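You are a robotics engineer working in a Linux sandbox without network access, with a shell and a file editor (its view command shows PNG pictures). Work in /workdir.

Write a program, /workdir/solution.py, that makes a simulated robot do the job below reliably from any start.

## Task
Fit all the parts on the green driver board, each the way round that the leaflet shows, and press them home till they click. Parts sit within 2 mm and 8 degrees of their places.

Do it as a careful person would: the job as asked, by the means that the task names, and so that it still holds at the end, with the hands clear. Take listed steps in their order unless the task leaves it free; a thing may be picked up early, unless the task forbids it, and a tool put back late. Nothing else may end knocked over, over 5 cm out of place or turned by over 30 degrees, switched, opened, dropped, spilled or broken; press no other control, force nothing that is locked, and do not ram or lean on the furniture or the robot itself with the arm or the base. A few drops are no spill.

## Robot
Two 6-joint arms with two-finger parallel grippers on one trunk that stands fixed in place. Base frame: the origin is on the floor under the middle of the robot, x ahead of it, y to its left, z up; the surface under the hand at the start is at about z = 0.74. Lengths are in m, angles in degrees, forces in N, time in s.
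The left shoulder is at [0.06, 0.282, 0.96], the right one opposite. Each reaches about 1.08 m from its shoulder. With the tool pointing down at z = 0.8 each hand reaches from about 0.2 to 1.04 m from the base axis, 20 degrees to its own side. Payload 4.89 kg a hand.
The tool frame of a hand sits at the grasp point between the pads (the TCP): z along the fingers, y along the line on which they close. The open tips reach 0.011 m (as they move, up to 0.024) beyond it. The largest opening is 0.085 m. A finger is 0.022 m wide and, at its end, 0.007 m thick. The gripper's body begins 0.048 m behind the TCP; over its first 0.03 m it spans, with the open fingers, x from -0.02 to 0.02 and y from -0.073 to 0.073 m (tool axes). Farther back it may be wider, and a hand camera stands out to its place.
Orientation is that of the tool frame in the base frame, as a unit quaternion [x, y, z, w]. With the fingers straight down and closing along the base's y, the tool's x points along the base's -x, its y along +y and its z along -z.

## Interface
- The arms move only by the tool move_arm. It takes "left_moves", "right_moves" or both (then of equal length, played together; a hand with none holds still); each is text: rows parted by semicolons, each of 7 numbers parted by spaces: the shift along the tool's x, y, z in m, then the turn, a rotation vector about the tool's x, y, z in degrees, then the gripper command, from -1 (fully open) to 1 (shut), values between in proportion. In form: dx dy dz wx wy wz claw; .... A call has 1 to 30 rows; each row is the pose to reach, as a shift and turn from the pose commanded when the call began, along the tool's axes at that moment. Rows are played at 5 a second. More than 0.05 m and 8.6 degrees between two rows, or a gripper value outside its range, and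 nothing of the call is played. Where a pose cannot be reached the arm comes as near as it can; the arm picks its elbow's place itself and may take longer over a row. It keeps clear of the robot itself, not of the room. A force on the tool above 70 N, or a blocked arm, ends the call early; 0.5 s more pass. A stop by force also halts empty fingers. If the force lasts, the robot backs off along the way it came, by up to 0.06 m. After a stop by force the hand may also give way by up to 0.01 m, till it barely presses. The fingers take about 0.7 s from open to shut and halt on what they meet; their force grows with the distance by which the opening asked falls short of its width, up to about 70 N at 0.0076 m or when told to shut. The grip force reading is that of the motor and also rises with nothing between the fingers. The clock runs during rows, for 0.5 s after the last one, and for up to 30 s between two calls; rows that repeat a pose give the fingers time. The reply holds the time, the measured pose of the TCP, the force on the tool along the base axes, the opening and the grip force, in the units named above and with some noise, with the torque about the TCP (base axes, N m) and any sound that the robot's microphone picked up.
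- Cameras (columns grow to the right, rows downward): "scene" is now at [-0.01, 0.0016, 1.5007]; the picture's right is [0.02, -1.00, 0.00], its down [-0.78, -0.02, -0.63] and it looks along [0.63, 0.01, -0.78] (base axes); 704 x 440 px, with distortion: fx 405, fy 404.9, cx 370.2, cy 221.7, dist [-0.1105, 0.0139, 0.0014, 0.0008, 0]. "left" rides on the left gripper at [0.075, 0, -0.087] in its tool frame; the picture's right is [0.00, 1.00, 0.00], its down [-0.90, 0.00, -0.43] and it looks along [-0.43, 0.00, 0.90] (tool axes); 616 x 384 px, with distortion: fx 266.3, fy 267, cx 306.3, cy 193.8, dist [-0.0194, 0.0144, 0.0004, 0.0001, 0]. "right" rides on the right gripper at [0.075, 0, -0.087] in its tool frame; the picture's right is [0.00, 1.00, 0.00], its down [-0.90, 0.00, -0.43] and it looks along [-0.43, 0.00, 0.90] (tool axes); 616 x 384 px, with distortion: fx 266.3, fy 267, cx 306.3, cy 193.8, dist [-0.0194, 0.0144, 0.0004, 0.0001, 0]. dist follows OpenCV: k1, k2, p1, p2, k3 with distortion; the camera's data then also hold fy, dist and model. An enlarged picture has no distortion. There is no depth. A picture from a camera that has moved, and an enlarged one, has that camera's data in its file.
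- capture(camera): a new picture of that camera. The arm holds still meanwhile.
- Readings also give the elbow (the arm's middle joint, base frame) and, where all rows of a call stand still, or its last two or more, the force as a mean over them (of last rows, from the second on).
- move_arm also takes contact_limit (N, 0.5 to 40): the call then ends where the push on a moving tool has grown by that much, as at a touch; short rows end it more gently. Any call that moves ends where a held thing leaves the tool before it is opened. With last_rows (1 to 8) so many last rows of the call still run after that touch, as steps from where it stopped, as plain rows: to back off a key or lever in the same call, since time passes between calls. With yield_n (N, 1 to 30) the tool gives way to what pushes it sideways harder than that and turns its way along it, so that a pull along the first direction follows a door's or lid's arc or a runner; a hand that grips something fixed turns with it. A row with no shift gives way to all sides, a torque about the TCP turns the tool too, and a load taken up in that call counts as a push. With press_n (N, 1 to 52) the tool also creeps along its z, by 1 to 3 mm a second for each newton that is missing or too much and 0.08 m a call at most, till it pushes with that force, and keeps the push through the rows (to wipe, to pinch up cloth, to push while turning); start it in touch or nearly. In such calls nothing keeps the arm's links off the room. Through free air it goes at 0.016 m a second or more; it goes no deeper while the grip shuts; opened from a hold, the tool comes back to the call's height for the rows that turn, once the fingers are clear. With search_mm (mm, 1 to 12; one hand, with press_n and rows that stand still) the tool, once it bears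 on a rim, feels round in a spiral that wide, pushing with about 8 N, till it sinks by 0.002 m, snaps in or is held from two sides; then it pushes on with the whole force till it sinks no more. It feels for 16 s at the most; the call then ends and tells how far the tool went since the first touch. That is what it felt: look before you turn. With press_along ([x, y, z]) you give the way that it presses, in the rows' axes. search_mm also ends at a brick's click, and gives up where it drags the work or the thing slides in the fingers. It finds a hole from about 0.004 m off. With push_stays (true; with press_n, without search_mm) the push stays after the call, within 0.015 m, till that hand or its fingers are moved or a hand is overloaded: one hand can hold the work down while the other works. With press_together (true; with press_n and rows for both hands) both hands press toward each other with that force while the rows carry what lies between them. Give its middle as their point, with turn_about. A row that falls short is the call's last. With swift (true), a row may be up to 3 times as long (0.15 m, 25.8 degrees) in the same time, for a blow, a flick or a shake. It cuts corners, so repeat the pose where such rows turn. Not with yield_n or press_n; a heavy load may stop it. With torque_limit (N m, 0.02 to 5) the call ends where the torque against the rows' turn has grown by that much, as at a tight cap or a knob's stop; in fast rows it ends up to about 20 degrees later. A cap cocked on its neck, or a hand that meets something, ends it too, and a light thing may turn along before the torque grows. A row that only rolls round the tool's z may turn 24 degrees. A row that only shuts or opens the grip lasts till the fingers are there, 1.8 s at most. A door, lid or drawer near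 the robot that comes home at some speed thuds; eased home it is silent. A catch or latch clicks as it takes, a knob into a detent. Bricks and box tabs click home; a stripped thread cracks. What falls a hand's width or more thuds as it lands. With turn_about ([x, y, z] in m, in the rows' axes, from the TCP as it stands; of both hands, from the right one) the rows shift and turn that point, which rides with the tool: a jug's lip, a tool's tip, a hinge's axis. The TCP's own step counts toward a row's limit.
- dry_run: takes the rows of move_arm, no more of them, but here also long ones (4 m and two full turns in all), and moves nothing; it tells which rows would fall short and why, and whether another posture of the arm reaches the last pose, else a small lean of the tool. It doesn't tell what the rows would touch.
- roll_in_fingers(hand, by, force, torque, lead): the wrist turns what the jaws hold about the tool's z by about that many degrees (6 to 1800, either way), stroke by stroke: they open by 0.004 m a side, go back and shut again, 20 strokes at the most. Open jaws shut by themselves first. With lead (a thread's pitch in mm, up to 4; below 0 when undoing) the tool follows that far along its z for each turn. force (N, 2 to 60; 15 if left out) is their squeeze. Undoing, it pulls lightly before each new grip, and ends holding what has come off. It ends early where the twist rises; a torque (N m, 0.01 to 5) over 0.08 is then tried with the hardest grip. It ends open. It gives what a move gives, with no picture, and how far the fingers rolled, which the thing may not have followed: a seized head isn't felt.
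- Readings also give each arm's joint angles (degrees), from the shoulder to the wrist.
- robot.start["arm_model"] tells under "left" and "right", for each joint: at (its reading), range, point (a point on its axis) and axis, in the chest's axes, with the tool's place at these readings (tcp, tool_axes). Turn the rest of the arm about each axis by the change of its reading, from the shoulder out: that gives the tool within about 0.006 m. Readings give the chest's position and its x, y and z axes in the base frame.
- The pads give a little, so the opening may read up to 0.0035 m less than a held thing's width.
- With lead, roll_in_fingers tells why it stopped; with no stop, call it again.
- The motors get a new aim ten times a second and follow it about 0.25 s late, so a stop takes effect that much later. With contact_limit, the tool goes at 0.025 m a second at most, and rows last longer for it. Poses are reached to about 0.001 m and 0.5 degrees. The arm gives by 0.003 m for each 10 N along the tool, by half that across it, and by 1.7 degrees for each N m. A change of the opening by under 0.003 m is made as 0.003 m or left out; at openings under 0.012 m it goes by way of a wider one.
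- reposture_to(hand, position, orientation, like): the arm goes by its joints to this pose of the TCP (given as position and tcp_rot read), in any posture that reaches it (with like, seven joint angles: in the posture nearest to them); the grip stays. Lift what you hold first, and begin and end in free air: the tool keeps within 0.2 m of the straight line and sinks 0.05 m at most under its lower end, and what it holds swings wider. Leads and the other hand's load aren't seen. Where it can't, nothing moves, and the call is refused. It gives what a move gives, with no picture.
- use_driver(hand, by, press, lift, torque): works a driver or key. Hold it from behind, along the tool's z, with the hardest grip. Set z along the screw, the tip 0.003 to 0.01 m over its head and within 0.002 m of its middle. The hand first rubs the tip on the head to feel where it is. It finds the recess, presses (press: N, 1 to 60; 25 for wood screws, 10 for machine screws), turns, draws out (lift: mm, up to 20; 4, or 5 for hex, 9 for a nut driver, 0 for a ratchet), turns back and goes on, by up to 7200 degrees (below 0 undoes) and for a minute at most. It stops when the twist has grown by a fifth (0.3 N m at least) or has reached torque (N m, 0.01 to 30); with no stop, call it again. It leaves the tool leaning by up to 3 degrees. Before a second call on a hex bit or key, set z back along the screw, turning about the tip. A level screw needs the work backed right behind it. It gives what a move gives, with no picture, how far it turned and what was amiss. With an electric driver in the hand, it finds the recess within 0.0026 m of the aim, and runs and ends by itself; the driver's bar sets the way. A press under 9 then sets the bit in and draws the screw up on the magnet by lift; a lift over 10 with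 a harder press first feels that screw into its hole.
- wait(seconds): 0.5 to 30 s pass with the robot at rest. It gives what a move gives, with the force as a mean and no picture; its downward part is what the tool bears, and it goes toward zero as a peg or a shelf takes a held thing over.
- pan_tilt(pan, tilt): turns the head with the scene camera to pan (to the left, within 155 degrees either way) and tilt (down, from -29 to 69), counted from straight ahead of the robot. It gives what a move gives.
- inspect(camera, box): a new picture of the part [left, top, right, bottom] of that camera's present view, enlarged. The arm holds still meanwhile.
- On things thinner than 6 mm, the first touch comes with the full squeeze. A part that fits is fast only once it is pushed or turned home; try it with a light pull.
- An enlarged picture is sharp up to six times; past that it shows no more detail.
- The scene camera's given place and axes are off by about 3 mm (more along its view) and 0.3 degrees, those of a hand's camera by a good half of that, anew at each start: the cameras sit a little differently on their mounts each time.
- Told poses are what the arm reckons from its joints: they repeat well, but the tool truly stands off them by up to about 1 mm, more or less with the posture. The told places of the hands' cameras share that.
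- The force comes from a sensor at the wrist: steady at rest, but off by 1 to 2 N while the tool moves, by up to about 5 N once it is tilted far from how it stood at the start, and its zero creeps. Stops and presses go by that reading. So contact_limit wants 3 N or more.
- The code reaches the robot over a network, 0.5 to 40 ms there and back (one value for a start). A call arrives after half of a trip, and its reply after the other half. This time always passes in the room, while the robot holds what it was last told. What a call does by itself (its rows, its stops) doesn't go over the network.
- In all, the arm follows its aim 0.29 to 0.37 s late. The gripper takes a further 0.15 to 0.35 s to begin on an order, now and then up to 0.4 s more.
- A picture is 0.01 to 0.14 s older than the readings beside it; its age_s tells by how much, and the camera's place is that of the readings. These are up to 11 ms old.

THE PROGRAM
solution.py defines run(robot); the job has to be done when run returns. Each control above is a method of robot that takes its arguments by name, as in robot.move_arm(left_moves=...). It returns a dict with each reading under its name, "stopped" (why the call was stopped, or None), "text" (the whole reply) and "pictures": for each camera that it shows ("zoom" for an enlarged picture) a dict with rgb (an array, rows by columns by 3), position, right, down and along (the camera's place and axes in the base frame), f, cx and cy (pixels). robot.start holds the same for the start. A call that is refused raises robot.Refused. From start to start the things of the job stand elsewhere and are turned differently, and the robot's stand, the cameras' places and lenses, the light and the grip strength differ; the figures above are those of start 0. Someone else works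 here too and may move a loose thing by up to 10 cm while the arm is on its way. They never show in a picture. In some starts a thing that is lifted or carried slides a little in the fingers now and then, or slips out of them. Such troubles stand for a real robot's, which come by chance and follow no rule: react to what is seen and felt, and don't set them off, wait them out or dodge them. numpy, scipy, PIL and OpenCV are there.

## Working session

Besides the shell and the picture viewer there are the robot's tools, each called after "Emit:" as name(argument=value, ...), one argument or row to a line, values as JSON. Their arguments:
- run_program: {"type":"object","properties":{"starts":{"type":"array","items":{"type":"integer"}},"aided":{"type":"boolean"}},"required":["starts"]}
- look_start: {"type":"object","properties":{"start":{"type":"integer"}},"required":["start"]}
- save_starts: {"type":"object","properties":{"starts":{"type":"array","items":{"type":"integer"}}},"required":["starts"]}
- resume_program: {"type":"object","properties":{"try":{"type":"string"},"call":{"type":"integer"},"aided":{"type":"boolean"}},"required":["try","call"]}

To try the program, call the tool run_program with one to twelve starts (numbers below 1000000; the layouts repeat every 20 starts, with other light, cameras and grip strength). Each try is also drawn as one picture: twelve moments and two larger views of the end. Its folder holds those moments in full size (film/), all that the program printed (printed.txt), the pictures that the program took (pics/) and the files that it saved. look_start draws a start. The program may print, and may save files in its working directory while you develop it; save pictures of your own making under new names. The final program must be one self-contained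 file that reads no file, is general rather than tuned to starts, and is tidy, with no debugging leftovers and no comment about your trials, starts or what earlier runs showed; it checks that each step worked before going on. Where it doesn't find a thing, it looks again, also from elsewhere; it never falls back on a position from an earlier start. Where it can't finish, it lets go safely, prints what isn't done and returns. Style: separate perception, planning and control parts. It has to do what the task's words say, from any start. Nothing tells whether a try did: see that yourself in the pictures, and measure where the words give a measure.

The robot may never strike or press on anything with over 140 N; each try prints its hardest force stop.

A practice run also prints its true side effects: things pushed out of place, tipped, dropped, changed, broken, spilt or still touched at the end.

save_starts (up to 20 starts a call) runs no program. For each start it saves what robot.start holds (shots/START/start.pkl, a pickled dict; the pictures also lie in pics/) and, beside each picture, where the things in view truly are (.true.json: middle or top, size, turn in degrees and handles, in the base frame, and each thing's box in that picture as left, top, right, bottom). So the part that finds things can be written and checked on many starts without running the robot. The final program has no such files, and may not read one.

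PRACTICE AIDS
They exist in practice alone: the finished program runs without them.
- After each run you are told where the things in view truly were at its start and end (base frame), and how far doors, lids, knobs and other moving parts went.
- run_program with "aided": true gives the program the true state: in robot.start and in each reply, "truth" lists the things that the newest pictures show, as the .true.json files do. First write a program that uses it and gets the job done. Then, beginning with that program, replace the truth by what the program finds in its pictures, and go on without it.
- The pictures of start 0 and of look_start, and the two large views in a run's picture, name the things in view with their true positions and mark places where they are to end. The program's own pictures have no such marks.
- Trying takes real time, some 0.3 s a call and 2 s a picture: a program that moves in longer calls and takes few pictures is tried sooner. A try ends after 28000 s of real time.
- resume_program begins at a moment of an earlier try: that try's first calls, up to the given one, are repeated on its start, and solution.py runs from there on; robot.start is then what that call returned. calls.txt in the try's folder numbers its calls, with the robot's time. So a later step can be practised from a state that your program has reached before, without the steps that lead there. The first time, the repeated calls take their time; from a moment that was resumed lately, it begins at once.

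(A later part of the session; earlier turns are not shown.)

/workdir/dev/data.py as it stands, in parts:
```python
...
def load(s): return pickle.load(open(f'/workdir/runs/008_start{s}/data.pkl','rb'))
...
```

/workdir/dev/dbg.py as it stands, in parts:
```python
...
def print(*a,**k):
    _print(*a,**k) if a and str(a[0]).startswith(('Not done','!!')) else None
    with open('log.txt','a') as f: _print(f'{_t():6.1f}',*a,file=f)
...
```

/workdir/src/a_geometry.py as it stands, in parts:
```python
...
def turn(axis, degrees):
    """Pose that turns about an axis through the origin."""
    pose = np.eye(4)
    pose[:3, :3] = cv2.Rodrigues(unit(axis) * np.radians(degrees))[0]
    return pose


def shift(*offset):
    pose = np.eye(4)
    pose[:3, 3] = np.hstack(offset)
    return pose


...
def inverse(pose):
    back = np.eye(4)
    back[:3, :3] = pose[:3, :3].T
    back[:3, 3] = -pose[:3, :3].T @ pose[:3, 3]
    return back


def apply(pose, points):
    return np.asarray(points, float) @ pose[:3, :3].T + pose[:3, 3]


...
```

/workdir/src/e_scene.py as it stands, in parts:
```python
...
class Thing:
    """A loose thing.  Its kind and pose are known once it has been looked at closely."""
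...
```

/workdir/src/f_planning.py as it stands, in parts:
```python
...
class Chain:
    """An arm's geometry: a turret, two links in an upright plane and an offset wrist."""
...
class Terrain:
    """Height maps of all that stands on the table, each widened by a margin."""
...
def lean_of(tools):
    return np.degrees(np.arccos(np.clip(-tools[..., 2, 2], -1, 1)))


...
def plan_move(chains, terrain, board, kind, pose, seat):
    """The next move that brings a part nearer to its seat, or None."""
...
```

```bash
cd /workdir; cat src/g_control.py src/h_job.py; cat dev/dbg.py dev/build.py dev/util.py dev/lib.py
```

```text
# ======================================================================================
# Control
# ======================================================================================

def camera_pose(picture):
    pose = frame(picture["right"], picture["down"], picture["along"], np.array(picture["position"]) * 1000)
    pose[:3, :3] = Rotation.from_matrix(pose[:3, :3]).as_matrix()
    return pose


class Arm:
    """One arm with its gripper and its camera."""

    def __init__(self, robot, side):
        self.robot, self.side = robot, side
        self.read(robot.start)
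        self.opening = 85
        picture = robot.start["pictures"][side]
        self.mount = inverse(self.pose) @ camera_pose(picture)
        self.lens = picture["f"], np.array([picture["cx"], picture["cy"]]), np.array(picture["rgb"].shape[1::-1])
        self.camera_fix = np.eye(4)
        self.white = np.ones(3, np.float32)

    def read(self, reply):
        self.pose = shift(np.array(reply[f"{self.side}_position"]) * 1000)
        self.pose[:3, :3] = Rotation.from_quat(reply[f"{self.side}_tcp_rot"]).as_matrix()
        self.gap = reply[f"{self.side}_finger_gap"] * 1000
        self.force = np.array(reply[f"{self.side}_wrist_force"])
        self.reply = reply

    def play(self, poses, **options):
        """Go through the poses, one a row.  Returns why the arm stopped early, or None."""
        claw = np.clip(1 - self.opening / 42.5, -1, 1)
        for first in range(0, len(poses), 30):
            back = inverse(self.pose)
            rows = [(*(back @ pose)[:3, 3] / 1000, *turn_between(self.pose, pose), claw)
                    for pose in poses[first:first + 30]]
            text = "; ".join(" ".join(f"{value:.5f}" for value in row) for row in rows)
            self.read(self.robot.move_arm(**{f"{self.side}_moves": text}, **options))
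            if self.reply["stopped"]:
                return self.reply["stopped"]
        return None

    def go(self, pose, step=45, **options):
        return self.play(straight(self.pose, pose, step) + [pose], **options)

    def set_opening(self, opening):
        self.opening = opening
        self.play([self.pose])

    def look(self, point, width, covers=None):
        """An enlarged picture round a point, that many mm wide there."""
        f, centre, size = self.lens
        local = apply(inverse(self.pose @ self.mount), point)
        half = np.clip(width / 2 * f / local[2], 52, size[0] / 2) * size / size[0]
        middle = np.clip(centre + f * local[:2] / local[2], half, size - half)
        return self.enlarge(np.hstack([middle - half, middle + half]), covers)

    def enlarge(self, box, covers=None):
        """A picture of a box of the camera's view.  Unless told otherwise, the fingers count as covering it."""
        picture = self.robot.inspect(camera=self.side, box=[int(round(edge)) for edge in box])["pictures"]["zoom"]
        rgb = cv2.GaussianBlur(picture["rgb"].astype(np.float32) * self.white, (0, 0), 0.7)
        return Layer(rgb, camera_pose(picture) @ self.camera_fix, picture["f"], (picture["cx"], picture["cy"]),
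                     self.fingers() if covers is None else covers)

    def fingers(self):
        return [apply(self.pose, corners_of(solid)) for solid in finger_solids(self.gap)]

    def lower(self, pose, force=3):
        """Go down to a pose gently.  Returns how far above it something stopped the hand."""
        near = shift(5 * Z) @ pose
        poses = straight(self.pose, near, 5) if self.pose[2, 3] > near[2, 3] + 1 else [self.pose]
        self.play(poses + straight(poses[-1], pose, 1.5) + [pose], contact_limit=force)
        return self.pose[2, 3] - pose[2, 3]

    def rise(self, height):
        return self.go(shift(height * Z) @ self.pose)

    def press(self, force, **options):
        """Push straight down with a force."""
        return self.play([self.pose] * 8, press_n=force, press_along=list(self.pose[:3, :3].T @ -Z), **options)

    def holds(self, width):
        return width - 4.5 < self.gap < width + 2


def upright_tool(x, y, z):
    return frame(-X, Y, -Z, (x, y, z))


class Job:
    """What is known of the table, and the steps of the work."""

    def __init__(self, robot):
        self.arms = {side: Arm(robot, side) for side in ("left", "right")}
        self.chains = {side: Chain(robot.start, side) for side in self.arms}
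        self.board = None
        self.things = []
        self.fitted = []
        self.out = set(self.arms)

    # ---- Getting about

    def terrain(self, without=None):
        return Terrain(self.board, self.fitted, [thing for thing in self.things if thing is not without])

    def travel(self, arm, pose, load=None, without=None):
        """Move a hand over everything to a pose.  Returns whether it got there."""
        rows = route(self.chains[arm.side], self.terrain(without), arm.pose, pose, max(arm.gap, arm.opening), load)
        stopped = arm.play(rows)
        if not stopped and np.linalg.norm(arm.pose[:3, 3] - pose[:3, 3]) > 2:
            stopped = arm.go(pose)
        return not stopped and np.linalg.norm(arm.pose[:3, 3] - pose[:3, 3]) < 3

    def park(self, side):
        if side in self.out:
            self.travel(self.arms[side], upright_tool(430, 520 * self.chains[side].outward, 1040))
            self.out.remove(side)

    def use(self, side):
        """An arm, with the other one out of its way."""
        for other in self.out - {side}:
            self.park(other)
        self.out.add(side)
        return self.arms[side]

    # ---- Finding things

    def set_up(self):
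        """Find the board and the loose things, and gauge both cameras and the table's height."""
        for x in (600, 720, 480):
            views = {}
            for side, arm in self.arms.items():
                arm.go(upright_tool(x, 150 * self.chains[side].outward, 1120))
                views[side] = arm.enlarge((0, 0, *arm.lens[2]))
            self.board = find_board(list(views.values()))
            if self.board is not None:
                break
        else:
            return False
        for side, arm in self.arms.items():
            arm.white = white_balance([views[side]], self.board)
        self.stand_board(self.board, TABLE_HEIGHT)
        self.survey()
        heights = [self.gauge(side) for side in self.arms]
        self.stand_board(self.board, np.mean(heights))
        return True

    def stand_board(self, pose, table):
        """Take a pose for the board's, set level on the table."""
        self.board = shift(pose[:2, 3], table) @ turn(Z, np.degrees(np.arctan2(pose[1, 0], pose[0, 0])))

    def survey(self, offset=(0, 0, 0)):
        """Look the table over from above.  Things that have not moved keep what is known of them."""
        views = []
        middle = self.board[:3, 3] + offset
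        for ahead in (30, -195):
            for side in sorted(self.arms, key=lambda side: side not in self.out):
                arm = self.arms[side]
                arm.opening = 85
                self.out.add(side)
                self.travel(arm, upright_tool(*middle + (ahead, 175 * self.chains[side].outward, 290)))
                views.append(arm.enlarge((143, 20, 473, 226)))
        known = [thing for thing in self.things if thing.kind]
        self.things = [next((old for old in known if np.linalg.norm((old.middle - new.middle)[:2]) < 7), new)
                       for new in find_things(views, self.board)]

    def gauge(self, side):
        """Fix a camera's pose by its own fingertips against the bare table.  Returns the table's height by touch."""
        arm = self.use(side)
        places = sorted(free_places(self.board, self.terrain()),
                        key=lambda place: np.linalg.norm(place[:2] - (400, 100 * self.chains[side].outward)))
        fixes = []
        for place in places[:3]:
            self.travel(arm, upright_tool(*place + 45 * Z))
            views = [arm.enlarge(box, ()) for box in ((130, 215, 250, 290), (365, 215, 485, 290))]
            fixes.append(find_camera_fix(views, arm.pose))
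            if fixes[-1][0] > 0.65:
                break
        arm.camera_fix = max(fixes, key=lambda fix: fix[0])[1]
        arm.opening = 0
        arm.go(arm.pose)
        arm.lower(upright_tool(*arm.pose[:2, 3], self.board[2, 3] + tip_reach(0) - 8))
        table = arm.pose[2, 3] - tip_reach(0)
        arm.rise(20)
        return table

    def examine(self, thing):
        """Look at a thing closely from two sides.  It is forgotten if it is no part."""
        mounts = {side: arm.mount for side, arm in self.arms.items()}
        middle = thing.middle
        plan = viewpoints(self.chains, mounts, self.terrain(), middle)
        if plan:
            arm, chain = self.use(plan[0]), self.chains[plan[0]]
            arm.opening = VIEWING_GAP
            views = []
            for tool in sorted(plan[1], key=lambda tool: abs(chain.roll(tool) - chain.roll(arm.pose))):
                self.travel(arm, tool)
                views.append(arm.look(middle, 1.6 * thing.length + 40))
            kind, pose, quality = recognise([kind for kind in KINDS if kind.colour == thing.colour], views, middle)
            if quality > GOOD_FIT:
                thing.kind, thing.pose = kind, pose
                return True
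        self.things.remove(thing)
        return False

    def find(self, kind):
        """A loose part of a kind, with its pose and those of its neighbours known; None if none is seen."""
        for offset in (None, (0, 0, 0), (-50, 30, 40)):
            if offset:
                self.survey(offset)
            length = np.linalg.norm((kind.shape.high - kind.shape.low)[:2])
            candidates = [thing for thing in self.things if thing.colour == kind.colour and thing.kind in (None, kind)]
            for thing in sorted(candidates, key=lambda thing: abs(thing.length - length) if not thing.kind else -1):
                if (thing.kind or self.examine(thing)) and thing.kind is kind:
                    for other in list(self.things):
                        if not other.kind and np.linalg.norm(other.middle - thing.middle) < 25 + other.length:
                            self.examine(other)
                    return thing
        return None

    # ---- Handling parts

    def take(self, thing, move):
        """Grip a part and lift it.  Returns its pose in the tool's frame, or None."""
        kind, arm = thing.kind, self.use(move.side)
        arm.opening = move.hold.width + FINGER_PLAY
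        self.travel(arm, shift(28 * Z) @ thing.pose @ move.grip)
        pose = confirm(kind, thing.pose, arm.look(thing.middle, 60))
        if pose is None:
            return None
        tool = pose @ move.grip
        tool[2, 3] = (thing.pose @ move.grip)[2, 3]
        short = arm.lower(tool)
        if short > 2.5:
            arm.rise(30)
            return None
        if arm.reply["stopped"]:
            arm.go(shift(0.5 * Z) @ arm.pose)
        held = inverse(move.grip)
        held[[0, 2], 3] = (inverse(arm.pose) @ pose)[[0, 2], 3]
        arm.set_opening(0)
        if not arm.holds(move.hold.width):
            arm.set_opening(move.hold.width + 12)
            arm.rise(30)
            return None
        self.things.remove(thing)
        return held

    def carry(self, arm, kind, move, held, height):
        """Bring a held part to a height over its target.  Returns its pose in the hand as seen there, or None."""
        load = apply(held, np.vstack([corners_of(solid) for solid in kind.solids]))
        if not self.travel(arm, shift(height * Z) @ move.target @ inverse(held), load) or not arm.holds(move.hold.width):
            return None
        return self.see_held(arm, kind, held)

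    def see_held(self, arm, kind, held):
        view = arm.look(apply(arm.pose @ held, kind.shape.middle), 3 * kind.shape.radius, ())
        held, quality = find_in_hand(kind, held, arm.pose, view)
        return held

    def let_go(self, arm, width):
        arm.set_opening(width + FINGER_PLAY)
        arm.rise(25)

    def set_down(self, arm, kind, move, held):
        held = self.carry(arm, kind, move, held, 12)
        if held is None:
            return
        arm.lower(shift(-2 * Z) @ move.target @ inverse(held))
        pose = arm.pose @ held
        self.let_go(arm, move.hold.width)
        up = min([Z, *[apply(same, unit(side)) for side in kind.sides for same in kind.symmetries]],
                 key=lambda up: angle_between(pose[:3, :3] @ up, Z))
        pose = about(apply(pose, kind.shape.middle), align(pose[:3, :3] @ up, Z)) @ pose
        lowest = min(apply(pose, solid.points)[:, 2].min() - solid.rounding for solid in kind.solids)
        pose[2, 3] += self.board[2, 3] - lowest
        self.things.append(Thing(kind.colour, apply(pose, kind.shape.points), kind, pose))

    def insert(self, arm, seat, move, held):
        kind = seat.kind
        way_round = inverse(self.board @ seat.pose) @ move.target
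        entry = 45.3 - kind.seat_height if kind is KNOB else 6
        held = self.carry(arm, kind, move, held, entry + 6)
        if held is None:
            return False
        covers = arm.fingers() + [apply(arm.pose @ held, kind.shape.points)]
        board, quality = refine_board(self.board, self.fitted, arm.look(apply(self.board, seat.pose[:3, 3]), 130, covers))
        self.stand_board(board, self.board[2, 3])
        tool = board @ seat.pose @ way_round @ inverse(held)
        arm.go(shift((entry + 2) * Z) @ tool)
        arm.go(shift((entry + 2) * Z) @ tool)
        short = arm.lower(tool, 6)
        print('   lowered', round(short, 2), (arm.pose - tool)[:3, 3].round(2), arm.force, arm.reply['stopped'])
        if lean_of(tool) < 5:
            for force in (10, 20, 30, 40, 50):
                arm.press(force)
                print('   press', force, (arm.pose - tool)[:3, 3].round(2), arm.force, arm.gap, {k: v for k, v in arm.reply.items() if not k.startswith(('left', 'right', 'chest', 'head', 'pict', 'text', 'time'))})
                if 'click' in arm.reply['text']:
                    print(arm.reply['text'][-600:])
                    break
        self.let_go(arm, move.hold.width)
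        view = arm.look(apply(self.board, seat.pose[:3, 3]), 70)
        self.fitted.append(seat)
        return True

    def fit(self, seat):
        for _ in range(6):
            thing = self.find(seat.kind)
            if thing is None:
                return False
            move = plan_move(self.chains, self.terrain(thing), self.board, thing.kind, thing.pose, seat)
            if move is None:
                return False
            held = self.take(thing, move)
            if held is None:
                thing.kind = None
            elif move.seats:
                if self.insert(self.arms[move.side], seat, move, held):
                    return True
            else:
                self.set_down(self.arms[move.side], seat.kind, move, held)
        return False


def run(robot):
    job = Job(robot)
    job.set_up()
    for seat in SEATS:
        job.fit(seat)
    for side in job.arms:
        job.park(side)
import time as _time, pickle as _pickle, functools as _ft
_N=[0]; _JOB=[None]; _T0=_time.time()
def _t():
    j=_JOB[0]; return max(a.reply['time_s'] for a in j.arms.values()) if j else 0
_print=print
def print(*a,**k):
    _print(*a,**k) if a and str(a[0]).startswith(('Not done','!!')) else None
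    with open('log.txt','a') as f: _print(f'{_t():6.1f}',*a,file=f)
def _pack(v): return dict(rgb=np.clip(v.rgb,0,255).astype(np.uint8),camera=v.camera,f=v.f,centre=v.centre,covers=v.covers)
def _save(tag,shape,pose,views,**extra):
    _N[0]+=1; ims=[]
    for v in views:
        im=v.rgb[:,:,::-1]; im=np.clip(255*(im/max(np.percentile(im,99.5),100))**0.8,0,255).astype(np.uint8).copy()
        o=outline_points(shape,pose,v,True) if pose is not None else None
        if o is not None:
            for p in o[1]: cv2.circle(im,(int(p[0]*16),int(p[1]*16)),14,(255,0,255),-1,cv2.LINE_AA,4)
        ims.append(cv2.resize(im,(616,385)))
    name=f'd{_N[0]:03d}_{tag}'.replace(' ','')
    cv2.imwrite(name+'.jpg',np.hstack(ims)); _pickle.dump(dict(views=[_pack(v) for v in views],pose=pose,**extra),open(name+'.pkl','wb')); return name[:4]
def _r(x,n=1): return np.round(x,n).tolist()
def _diff(a,b,m=np.zeros(3)): return _r(apply(b,m)-apply(a,m),2),_r(a[:3,:3]@turn_between(a,b))
def _wrap(name,after,owner=None):
    old=getattr(owner,name) if owner else globals()[name]
    @_ft.wraps(old)
    def new(*a,**k):
        t=_time.process_time(); r=old(*a,**k); after(r,_time.process_time()-t,*a,**k); return r
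    setattr(owner,name,new) if owner else globals().__setitem__(name,new)
_wrap('__init__',lambda r,t,s,robot:_JOB.__setitem__(0,s),Job)
_wrap('find_board',lambda r,t,views:print('board',None if r is None else _r(r[:3,3]),_save('board',board_shape([]),r,views),_r(t)))
_wrap('find_camera_fix',lambda r,t,views,tool:print('fix',_r(r[0],2),_r(r[1][:3,3],2),_save('fix',Shape(pad_solids(85.1)),views[0].camera@inverse(r[1])@inverse(views[0].camera)@tool,views,tool=tool)))
_wrap('gauge',lambda r,t,s,side:print('table',side,_r(r,2)),Job)
_wrap('find_things',lambda r,t,views,board,*a:print('things',len(r),[(x.colour,*_r(apply(inverse(board),x.middle)[:2],0),round(x.length)) for x in r],_save('survey',None,None,views,board=board)))
_wrap('recognise',lambda r,t,kinds,views,guess:print('recognise',r[0].name,'q',_r(r[2],2),'at',_r(apply(r[1],r[0].shape.middle)),'off',_r(apply(r[1],r[0].shape.middle)-guess),'up',_r(r[1][2,:3],2),_save('rec_'+r[0].name,r[0].shape,r[1],views,guess=guess,kind=r[0].name),_r(t)))
def _c(r,t,kind,pose,view): print('  confirm',None if r is None else (_diff(pose,r,kind.shape.middle),_r(rate_pose(kind.shape,r,[view])[1],2)),_save('conf_'+kind.name,kind.shape,pose if r is None else r,[view],prior=pose,kind=kind.name))
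_wrap('confirm',_c)
_wrap('find_in_hand',lambda r,t,kind,held,tool,view:print('  in hand',_diff(held,r[0],kind.shape.middle),_r(r[1],2),_save('held_'+kind.name,kind.shape,tool@r[0],[view],held=held,tool=tool,kind=kind.name)))
_wrap('refine_board',lambda r,t,board,fitted,view:print('  board',_diff(board,r[0],apply(inverse(board),view.on_level(view.size/2,776))),_r(r[1],2),_save('reg',board_shape(fitted),r[0],[view],prior=board,fitted=[SEATS.index(s) for s in fitted])))
def _p(r,t,chains,terrain,board,kind,pose,seat,*a):
    print('PLAN',kind.name,seat.label,None if r is None else (r.side,'seat' if r.seats else 'table','w',r.hold.width,'lean',_r(lean_of(pose@r.grip),0),_r(lean_of(r.target@r.grip),0),'cam',_r((pose@r.grip)[2,0],1),'up',_r(r.target[2,:3],2),'to',_r(r.target[:3,3],0),'cost',_r(r.cost,2)),_r(t))
_wrap('plan_move',_p)
def _pl(r,t,s,poses,**o):
    if r and 'contact_limit' not in o: print('  STOP',s.side,r[:200])
    extra={k:v for k,v in s.reply.items() if not k.startswith(('left','right','chest','head','pict','text','time','stopped','truth'))}
    if extra: print('  reply',extra)
_wrap('play',_pl,Arm)
_wrap('lower',lambda r,t,s,pose,*a:print('  lower',_r(s.pose[:3,3]-pose[:3,3],2),_r(s.force),'touch' if s.reply['stopped'] else ''),Arm)
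_wrap('set_opening',lambda r,t,s,o:print('  opening',_r(o),_r(s.gap),s.reply[s.side+'_gripper_force'],_r(s.force)),Arm)
_wrap('travel',lambda r,t,s,arm,pose,*a,**k:r or print('  travel failed',arm.side,_diff(pose,arm.pose),arm.reply[arm.side+'_joint angles'],arm.reply['text'][-300:]),Job)
import glob,sys
parts=[open(f).read() for f in sorted(glob.glob('/workdir/src/[a-z]_*.py'))]
for f in sys.argv[1:]: parts.append('\n\n'+open(f).read())
open('/workdir/solution.py','w').write(''.join(parts))
from lib import *
import json
def view_of(pic,fix=np.eye(4),bal=(1,1,1)):
    cam=frame(pic['right'],pic['down'],pic['along'],np.array(pic['position'])*1000)
    u,_,vt=np.linalg.svd(cam[:3,:3]); cam[:3,:3]=u@vt
    return Layer(cv2.GaussianBlur(pic['rgb'].astype(np.float32)*np.float32(bal),(0,0),0.7),cam@fix,pic['f'],(pic['cx']-OFF,pic['cy']-OFF))
OFF=0.0
def view_file(f,**k):
    pic=json.load(open(f[:-4]+'.json')); pic['rgb']=cv2.imread(f)[:,:,::-1]; return view_of(pic,**k)
def overlay(shape,pose,view,crop=None,size=None,txt='',gain=None):
    im=view.rgb[:,:,::-1]; im=np.clip(255*(im/max(np.percentile(im,99.5),100))**0.8,0,255).astype(np.uint8).copy()
    if pose is not None:
        o=outline_points(shape,pose,view,True)
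        if o is not None:
            for p in o[1]: cv2.circle(im,(int(p[0]*16),int(p[1]*16)),14,(255,0,255),-1,cv2.LINE_AA,4)
    if crop:
        c=view.project(apply(pose,shape.middle)) if pose is not None else view.size/2
        im=cv2.getRectSubPix(im,(crop,crop),(float(c[0]),float(c[1])))
    im=im[::-1,::-1].copy()
    if size: im=cv2.resize(im,(size,size*im.shape[0]//im.shape[1]),interpolation=cv2.INTER_AREA)
    cv2.putText(im,txt,(3,14),0,0.45,(0,255,255),1); return im
def sheet(ims,cols,out):
    ims=list(ims)
    while len(ims)%cols: ims.append(ims[0]*0)
    cv2.imwrite(out,np.vstack([np.hstack(ims[i:i+cols]) for i in range(0,len(ims),cols)]))
def atts(ups,n=24): return [turn(Z,a)@align(u,Z) for u in ups for a in np.arange(n)*360/n]
AX=[Z,-Z,X,-X,Y,-Y]
def unpack(d):
    v=Layer(d['rgb'].astype(np.float32),d['camera'],d['f'],d['centre']); v.tool=d.get('tool'); v.gap=d.get('gap'); return v
import glob,os
for _f in sorted(glob.glob('/workdir/src/[a-z]_*.py')):
    exec(compile(open(_f).read(),_f,'exec'))
```

View /workdir/start0/pics/000_scene.png

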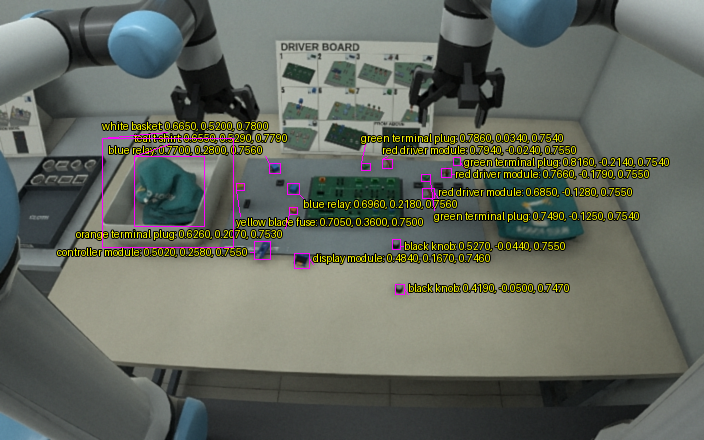

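```bash
cd /workdir/dev; cat > t16.py <<'E'
from util import *
import pickle,time,sys
P={}
for f in ('poses0','poses1'): P.update(pickle.load(open(f'../tmp/{f}.pkl','rb')))
K={k.name:k for k in KINDS}
for s in map(int,sys.argv[1:]):
    st=pickle.load(open(f'../shots/{s}/start.pkl','rb'))
    chains={side:Chain(st,side) for side in ('left','right')}
    c,parts=P[s]
    c=np.array(c); c=c*1000 if c[0]<5 else c
    board=shift(c[0],c[1],740)@turn(Z,-90)
    things=[Thing(K[n].colour,apply(p,K[n].shape.points),K[n],p) for n,p,q in parts]
    fitted=[]
    print('start',s,c)
    for seat in SEATS:
        th=next((t for t in things if t.kind is seat.kind),None)
        if th is None: print('missing',seat.kind.name); continue
        things.remove(th); pose=th.pose
        low=min(apply(pose, so.points)[:, 2].min() - so.rounding for so in th.kind.solids)
        for i in range(4):
            t=time.process_time(); T=Terrain(board,fitted,things); t1=time.process_time()
            m=plan_move(chains,T,board,th.kind,pose,seat); t2=time.process_time()
            print(f'{seat.kind.name:12s}',np.round(apply(inverse(board),apply(pose,th.kind.shape.middle))),'low %.1f'%(low-740),'up',pose[2,:3].round(2),None if m is None else (m.side,'seat' if m.seats else 'table',m.hold.width,'lean',round(lean_of(pose@m.grip)),round(lean_of(m.target@m.grip)),m.target[2,:3].round(2),round(m.cost,2)),'%.1f %.1f'%(t1-t,t2-t1))
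            if m is None or m.seats: break
            pose=m.target
        fitted.append(seat)
E
python t16.py 0 4
```

```text
Traceback (most recent call last):
  File "/workdir/dev/t16.py", line 9, in <module>
    c,parts=P[s]
            ~^^^
KeyError: 0
```

```bash
cd /workdir/dev; python -c "
import pickle
for f in ('poses0','poses1'): print(pickle.load(open(f'../tmp/{f}.pkl','rb')).keys())"; python t16.py 4 7
```

```text
dict_keys([1, 7, 10, 13, 17])
dict_keys([4, 8, 12, 15, 18])
start 4 [760.   5. 767.]
controller   [-174. -184.    8.] low 1.3 up [-0.11 -0.11 -0.99] None 0.1 0.5
driver       [ 69. 113.  16.] low 9.0 up [ 0.96 -0.01 -0.28] ('right', 'table', 20.6, 'lean', 4, 4, array([ 0.96,  0.  , -0.28]), np.float64(0.84)) 0.1 0.9
driver       [  70. -215.    7.] low 9.0 up [ 0.96  0.   -0.28] ('left', 'table', 20.6, 'lean', 31, 63, array([0.21, 0.  , 0.98]), np.float64(3.87)) 0.0 0.3
driver       [  70. -215.   12.] low 9.0 up [0.21 0.   0.98] ('right', 'seat', 8.8, 'lean', 12, 0, array([0., 0., 1.]), np.float64(0.52)) 0.0 0.1
driver       [125. 134.  18.] low 10.9 up [ 0.96  0.01 -0.27] ('right', 'table', 20.6, 'lean', 4, 4, array([ 0.96,  0.  , -0.28]), np.float64(0.82)) 0.0 0.4
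driver       [ 140. -215.    7.] low 10.9 up [ 0.96  0.   -0.28] ('right', 'table', 20.6, 'lean', 56, 38, array([0.21, 0.  , 0.98]), np.float64(3.55)) 0.0 0.3
driver       [ 140. -215.   12.] low 10.9 up [0.21 0.   0.98] ('right', 'seat', 8.8, 'lean', 12, 0, array([0., 0., 1.]), np.float64(0.49)) 0.1 0.1
driver       [292. -10.  17.] low 9.3 up [ 0.96 -0.03 -0.27] ('right', 'table', 20.6, 'lean', 5, 4, array([ 0.96,  0.  , -0.28]), np.float64(0.71)) 0.0 0.5
driver       [ 210. -215.    7.] low 9.3 up [ 0.96  0.   -0.28] ('right', 'table', 20.6, 'lean', 56, 38, array([0.21, 0.  , 0.98]), np.float64(3.32)) 0.0 0.2
driver       [ 210. -215.   12.] low 9.3 up [0.21 0.   0.98] ('right', 'seat', 8.8, 'lean', 12, 0, array([0., 0., 1.]), np.float64(0.61)) 0.0 0.1
display      [-115. -216.    7.] low 0.9 up [-0.01 -0.01  1.  ] ('left', 'seat', 27.9, 'lean', 1, 0, array([0., 0., 1.]), np.float64(0.33)) 0.0 0.3
relay        [-228.   67.   17.] low 9.0 up [ 1.  0. -0.] ('left', 'table', 19, 'lean', 0, 0, array([1., 0., 0.]), np.float64(0.72)) 0.0 0.7
relay        [-210. -215.    8.] low 9.0 up [1. 0. 0.] ('left', 'table', 19, 'lean', 40, 50, array([0., 0., 1.]), np.float64(1.95)) 0.1 0.3
relay        [-210. -215.   12.] low 9.0 up [0. 0. 1.] ('left', 'seat', 15.6, 'lean', 0, 0, array([0., 0., 1.]), np.float64(0.52)) 0.0 0.2
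relay        [-147.   48.   19.] low 10.3 up [-1.   -0.08 -0.01] ('left', 'table', 19, 'lean', 5, 0, array([-1.,  0.,  0.]), np.float64(0.71)) 0.0 0.4
relay        [-140. -215.    8.] low 10.3 up [-1.  0.  0.] ('left', 'table', 19, 'lean', 45, 45, array([0., 0., 1.]), np.float64(1.54)) 0.0 0.3
relay        [-140. -215.   12.] low 10.3 up [0. 0. 1.] ('left', 'seat', 15.6, 'lean', 0, 0, array([0., 0., 1.]), np.float64(0.44)) 0.0 0.2
fuse         [-265.  -46.   12.] low 9.8 up [-0.02  1.    0.03] ('left', 'seat', 18.5, 'lean', 48, 40, array([0., 0., 1.]), np.float64(2.01)) 0.0 0.3
green plug   [-96. 101.  19.] low 12.3 up [-0.03  1.   -0.02] ('left', 'table', 15, 'lean', 31, 60, array([0., 0., 1.]), np.float64(1.88)) 0.0 0.5
green plug   [ -70. -215.   10.] low 12.3 up [0. 0. 1.] ('left', 'seat', 15, 'lean', 0, 0, array([0., 0., 1.]), np.float64(0.56)) 0.0 0.1
green plug   [204. 102.  15.] low 8.3 up [-0.03  1.   -0.05] ('right', 'table', 15, 'lean', 33, 60, array([0., 0., 1.]), np.float64(1.95)) 0.0 0.4
green plug   [ 210. -215.   10.] low 8.3 up [0. 0. 1.] ('right', 'seat', 15, 'lean', 0, 0, array([0., 0., 1.]), np.float64(0.53)) 0.0 0.1
green plug   [225.  19.  15.] low 8.9 up [ 0.    1.   -0.01] ('right', 'table', 15, 'lean', 26, 65, array([0., 0., 1.]), np.float64(2.06)) 0.0 0.3
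green plug   [ 210. -215.   10.] low 8.9 up [0. 0. 1.] ('right', 'seat', 15, 'lean', 0, 0, array([0., 0., 1.]), np.float64(0.5)) 0.0 0.1
orange plug  [-52. 107.  16.] low 10.0 up [ 0.99 -0.14 -0.02] ('left', 'table', 12, 'lean', 32, 60, array([0., 0., 1.]), np.float64(2.53)) 0.0 0.4
orange plug  [ -70. -215.   10.] low 10.0 up [0. 0. 1.] ('left', 'seat', 10, 'lean', 0, 0, array([0., 0., 1.]), np.float64(0.42)) 0.0 0.1
knob         [ -17. -107.   18.] low 9.8 up [0.06 0.01 1.  ] ('left', 'seat', 17, 'lean', 3, 0, array([0., 0., 1.]), np.float64(0.28)) 0.0 1.0
knob         [ 269. -112.   18.] low 9.6 up [-0.04  0.02  1.  ] ('right', 'seat', 17, 'lean', 3, 0, array([0., 0., 1.]), np.float64(0.31)) 0.0 0.5
start 7 [660. 105. 767.]
missing controller
driver       [144. 102.  15.] low 7.8 up [ 0.96 -0.   -0.27] ('right', 'table', 20.6, 'lean', 31, 63, array([0.21, 0.  , 0.98]), np.float64(4.25)) 0.0 0.3
driver       [   0. -215.   12.] low 7.8 up [0.21 0.   0.98] ('left', 'seat', 8.8, 'lean', 12, 0, array([0., 0., 1.]), np.float64(0.41)) 0.0 0.1
driver       [276. 103.  16.] low 8.5 up [ 0.96 -0.06 -0.28] ('right', 'table', 20.6, 'lean', 32, 63, array([0.21, 0.  , 0.98]), np.float64(4.1)) 0.0 0.3
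driver       [ 140. -215.   12.] low 8.5 up [0.21 0.   0.98] ('right', 'seat', 8.8, 'lean', 12, 0, array([0., 0., 1.]), np.float64(0.68)) 0.0 0.1
driver       [188. -24.  16.] low 8.5 up [ 0.96 -0.   -0.28] ('right', 'table', 20.6, 'lean', 46, 48, array([0.21, 0.  , 0.98]), np.float64(4.07)) 0.0 0.3
driver       [ 140. -215.   12.] low 8.5 up [0.21 0.   0.98] ('right', 'seat', 8.8, 'lean', 12, 0, array([0., 0., 1.]), np.float64(0.52)) 0.0 0.1
display      [-272. -170.   11.] low 0.2 up [-0.59 -0.1   0.8 ] ('left', 'table', 27.9, 'lean', 13, 25, array([0., 0., 1.]), np.float64(0.86)) 0.0 0.2
display      [-210. -215.    6.] low 0.2 up [0. 0. 1.] ('left', 'seat', 27.9, 'lean', 0, 0, array([0., 0., 1.]), np.float64(0.43)) 0.0 0.1
relay        [-143.  136.   14.] low 6.3 up [1.   0.02 0.01] ('left', 'table', 19, 'lean', 29, 60, array([0., 0., 1.]), np.float64(1.99)) 0.0 0.3
relay        [-140. -215.   12.] low 6.3 up [0. 0. 1.] ('left', 'seat', 15.6, 'lean', 0, 0, array([0., 0., 1.]), np.float64(0.43)) 0.0 0.2
relay        [-268.  115.   17.] low 8.9 up [ 1.   -0.   -0.02] ('left', 'table', 19, 'lean', 1, 0, array([1., 0., 0.]), np.float64(1.44)) 0.0 0.2
relay        [-210. -215.    8.] low 8.9 up [1. 0. 0.] ('left', 'table', 19, 'lean', 0, 0, array([1., 0., 0.]), np.float64(0.44)) 0.0 0.2
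relay        [-210. -215.    8.] low 8.9 up [1. 0. 0.] ('left', 'table', 19, 'lean', 0, 0, array([1., 0., 0.]), np.float64(0.44)) 0.0 0.2
relay        [-210. -215.    8.] low 8.9 up [1. 0. 0.] ('left', 'table', 19, 'lean', 0, 0, array([1., 0., 0.]), np.float64(0.44)) 0.0 0.2
fuse         [-234.   82.   11.] low 9.0 up [-0.02 -1.    0.03] ('left', 'table', 18.5, 'lean', 2, 3, array([ 0.  , -1.  ,  0.05]), np.float64(0.46)) 0.0 0.3
fuse         [-210. -215.    2.] low 9.0 up [ 0.   -1.    0.05] ('left', 'table', 18.5, 'lean', 3, 3, array([ 0.  , -1.  ,  0.05]), np.float64(0.15)) 0.0 0.1
fuse         [-210. -215.    2.] low 9.0 up [ 0.   -1.    0.05] ('left', 'table', 18.5, 'lean', 3, 3, array([ 0.  , -1.  ,  0.05]), np.float64(0.15)) 0.0 0.1
fuse         [-210. -215.    2.] low 9.0 up [ 0.   -1.    0.05] ('left', 'table', 18.5, 'lean', 3, 3, array([ 0.  , -1.  ,  0.05]), np.float64(0.15)) 0.0 0.1
green plug   [ 33. 130.  14.] low 7.7 up [0.02 1.   0.01] ('left', 'table', 15, 'lean', 1, 0, array([0., 1., 0.]), np.float64(0.53)) 0.0 0.5
green plug   [   0. -215.    6.] low 7.7 up [0. 1. 0.] ('left', 'table', 15, 'lean', 55, 35, array([0., 0., 1.]), np.float64(1.68)) 0.0 0.2
green plug   [   0. -215.   10.] low 7.7 up [0. 0. 1.] ('left', 'seat', 15, 'lean', 0, 0, array([0., 0., 1.]), np.float64(0.55)) 0.0 0.1
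green plug   [ 90. 132.  15.] low 8.5 up [-0.01  1.   -0.02] ('left', 'table', 15, 'lean', 31, 60, array([0., 0., 1.]), np.float64(2.27)) 0.0 0.3
green plug   [   0. -215.   10.] low 8.5 up [0. 0. 1.] ('left', 'seat', 15, 'lean', 0, 0, array([0., 0., 1.]), np.float64(0.47)) 0.0 0.1
green plug   [258. 140.  14.] low 8.1 up [-0.01  1.    0.02] ('right', 'table', 15, 'lean', 44, 45, array([0., 0., 1.]), np.float64(1.89)) 0.0 0.3
green plug   [ 140. -215.   10.] low 8.1 up [0. 0. 1.] ('right', 'seat', 15, 'lean', 0, 0, array([0., 0., 1.]), np.float64(0.45)) 0.0 0.1
orange plug  [-71. 117.  14.] low 9.2 up [ 1.    0.02 -0.02] ('left', 'table', 12, 'lean', 6, 5, array([1., 0., 0.]), np.float64(0.82)) 0.0 0.4
orange plug  [   0. -215.    5.] low 9.2 up [1. 0. 0.] ('left', 'table', 12, 'lean', 50, 40, array([0., 0., 1.]), np.float64(2.27)) 0.0 0.2
orange plug  [   0. -215.   10.] low 9.2 up [0. 0. 1.] ('left', 'seat', 10, 'lean', 0, 0, array([0., 0., 1.]), np.float64(0.47)) 0.0 0.1
knob         [ 139. -132.   16.] low 8.3 up [-0.02  0.04  1.  ] ('right', 'seat', 17, 'lean', 3, 0, array([0., 0., 1.]), np.float64(0.3)) 0.0 0.4
knob         [ 267. -208.    9.] low 0.7 up [0.   1.   0.03] ('right', 'table', 17, 'lean', 23, 65, array([0., 0., 1.]), np.float64(2.1)) 0.0 0.3
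knob         [ 210. -215.    8.] low 0.7 up [0. 0. 1.] ('right', 'seat', 17, 'lean', 0, 0, array([0., 0., 1.]), np.float64(0.32)) 0.0 0.4
```

```bash
cd /workdir/dev; python build.py dbg.py
```

```text
(no output)
```

Emit:
run_program(
  starts=[0,8],
)

```text
start 0: the program ran to its end; ended at 920 s after 499 calls; force stops 2, the hardest at 70 N; side effects: none; picture: runs/010_start0/film.png
truly, at the start (base frame, m): controller module middle [0.502, 0.258, 0.755], turned -17.0 degrees; red driver module middle [0.685, -0.128, 0.755], turned 110.0 degrees; red driver module middle [0.794, -0.024, 0.755], turned 119.0 degrees; red driver module middle [0.766, -0.179, 0.755], turned 72.0 degrees; display module middle [0.484, 0.167, 0.746], turned -105.0 degrees; blue relay middle [0.696, 0.218, 0.756], turned 76.0 degrees; blue relay middle [0.77, 0.28, 0.756], turned 128.0 degrees; yellow blade fuse middle [0.705, 0.36, 0.75], turned 103.0 degrees; green terminal plug middle [0.749, -0.125, 0.754], turned -36.0 degrees; green terminal plug middle [0.786, 0.034, 0.754], turned -151.0 degrees; green terminal plug middle [0.816, -0.214, 0.754], turned -129.0 degrees; orange terminal plug middle [0.626, 0.207, 0.753], turned 66.0 degrees; black knob middle [0.527, -0.044, 0.755], turned -117.0 degrees; black knob middle [0.419, -0.05, 0.747], turned 174.0 degrees; teal t-shirt middle [0.655, 0.529, 0.779], its own corners (two of the hem, then the upper outer ends) [[0.65, 0.449, 0.746], [0.632, 0.524, 0.745], [0.753, 0.546, 0.745], [0.582, 0.468, 0.747]], the middle of its top edge [0.708, 0.621, 0.746], 17% lying open; white basket middle [0.665, 0.52, 0.78], turned 0.0 degrees
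truly, at the end (base frame, m): controller module middle [0.621, 0.124, 0.777], turned -90.0 degrees; red driver module middle [0.671, -0.032, 0.781], turned -90.0 degrees; red driver module middle [0.671, 0.008, 0.781], turned -90.0 degrees; red driver module middle [0.671, 0.048, 0.781], turned -90.0 degrees; display module middle [0.621, 0.054, 0.781], turned -90.0 degrees; blue relay middle [0.672, 0.096, 0.787], turned 90.0 degrees; blue relay middle [0.706, 0.096, 0.785], turned 90.0 degrees; yellow blade fuse middle [0.707, 0.361, 0.75], turned 104.0 degrees; green terminal plug middle [0.715, 0.048, 0.779], turned -90.0 degrees; green terminal plug middle [0.481, 0.057, 0.75], turned -1.0 degrees; green terminal plug middle [0.715, 0.008, 0.779], turned -90.0 degrees; orange terminal plug middle [0.715, 0.142, 0.779], turned -90.0 degrees; black knob middle [0.621, -0.034, 0.784], turned -114.0 degrees; black knob middle [0.621, 0.004, 0.784], turned 174.0 degrees; teal t-shirt middle [0.655, 0.529, 0.779], its own corners (two of the hem, then the upper outer ends) [[0.65, 0.449, 0.746], [0.632, 0.524, 0.745], [0.753, 0.546, 0.745], [0.582, 0.468, 0.747]], the middle of its top edge [0.708, 0.621, 0.746], 17% lying open; white basket middle [0.665, 0.52, 0.78], turned 0.0 degrees

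start 8: the program ran to its end; ended at 882 s after 499 calls; force stops 0; side effects: none; picture: runs/010_start8/film.png
truly, at the start (base frame, m): controller module middle [0.564, 0.233, 0.755], turned -115.0 degrees; red driver module middle [0.695, -0.055, 0.759], turned -90.0 degrees; red driver module middle [0.857, -0.161, 0.755], turned 118.0 degrees; display module middle [0.595, 0.397, 0.754], turned -15.0 degrees; blue relay middle [0.801, 0.278, 0.756], turned 59.0 degrees; blue relay middle [0.801, 0.391, 0.756], turned 172.0 degrees; yellow blade fuse middle [0.786, 0.334, 0.75], turned -48.0 degrees; green terminal plug middle [0.812, -0.106, 0.754], turned 96.0 degrees; green terminal plug middle [0.82, 0.084, 0.754], turned 79.0 degrees; green terminal plug middle [0.726, -0.137, 0.754], turned 161.0 degrees; orange terminal plug middle [0.834, 0.288, 0.753], turned -16.0 degrees; black knob middle [0.602, 0.032, 0.755], turned 42.0 degrees; black knob middle [0.609, -0.111, 0.755], turned -166.0 degrees; folded teal t-shirt middle [0.715, -0.337, 0.771], turned -89.0 degrees; folded teal t-shirt middle [0.718, -0.333, 0.75], turned -91.0 degrees; green driver board middle [0.71, 0.105, 0.767], turned -90.0 degrees
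truly, at the end (base frame, m): controller module middle [0.551, 0.237, 0.75], turned -99.0 degrees; red driver module middle [0.72, 0.098, 0.781], turned -90.0 degrees; red driver module middle [0.722, 0.018, 0.786], turned -90.0 degrees; red driver module middle [0.753, 0.068, 0.775], turned -86.0 degrees; display module middle [0.67, 0.104, 0.776], turned -90.0 degrees; blue relay middle [0.497, 0.313, 0.752], turned 89.0 degrees; blue relay middle [0.802, 0.391, 0.756], turned 172.0 degrees; yellow blade fuse middle [0.741, 0.192, 0.77], turned 87.0 degrees; green terminal plug middle [0.764, 0.098, 0.779], turned -90.0 degrees; green terminal plug middle [0.764, 0.059, 0.782], turned -86.0 degrees; green terminal plug middle [0.765, 0.018, 0.779], turned -90.0 degrees; orange terminal plug middle [0.764, 0.192, 0.779], turned -90.0 degrees; black knob middle [0.671, 0.054, 0.784], turned 42.0 degrees; black knob middle [0.671, 0.016, 0.784], turned -168.0 degrees; folded teal t-shirt middle [0.715, -0.337, 0.771], turned -89.0 degrees; teal t-shirt middle [0.705, 0.579, 0.779], its own corners (two of the hem, then the upper outer ends) [[0.7, 0.498, 0.746], [0.682, 0.574, 0.745], [0.803, 0.595, 0.745], [0.632, 0.518, 0.747]], the middle of its top edge [0.758, 0.671, 0.746], 17% lying open
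```

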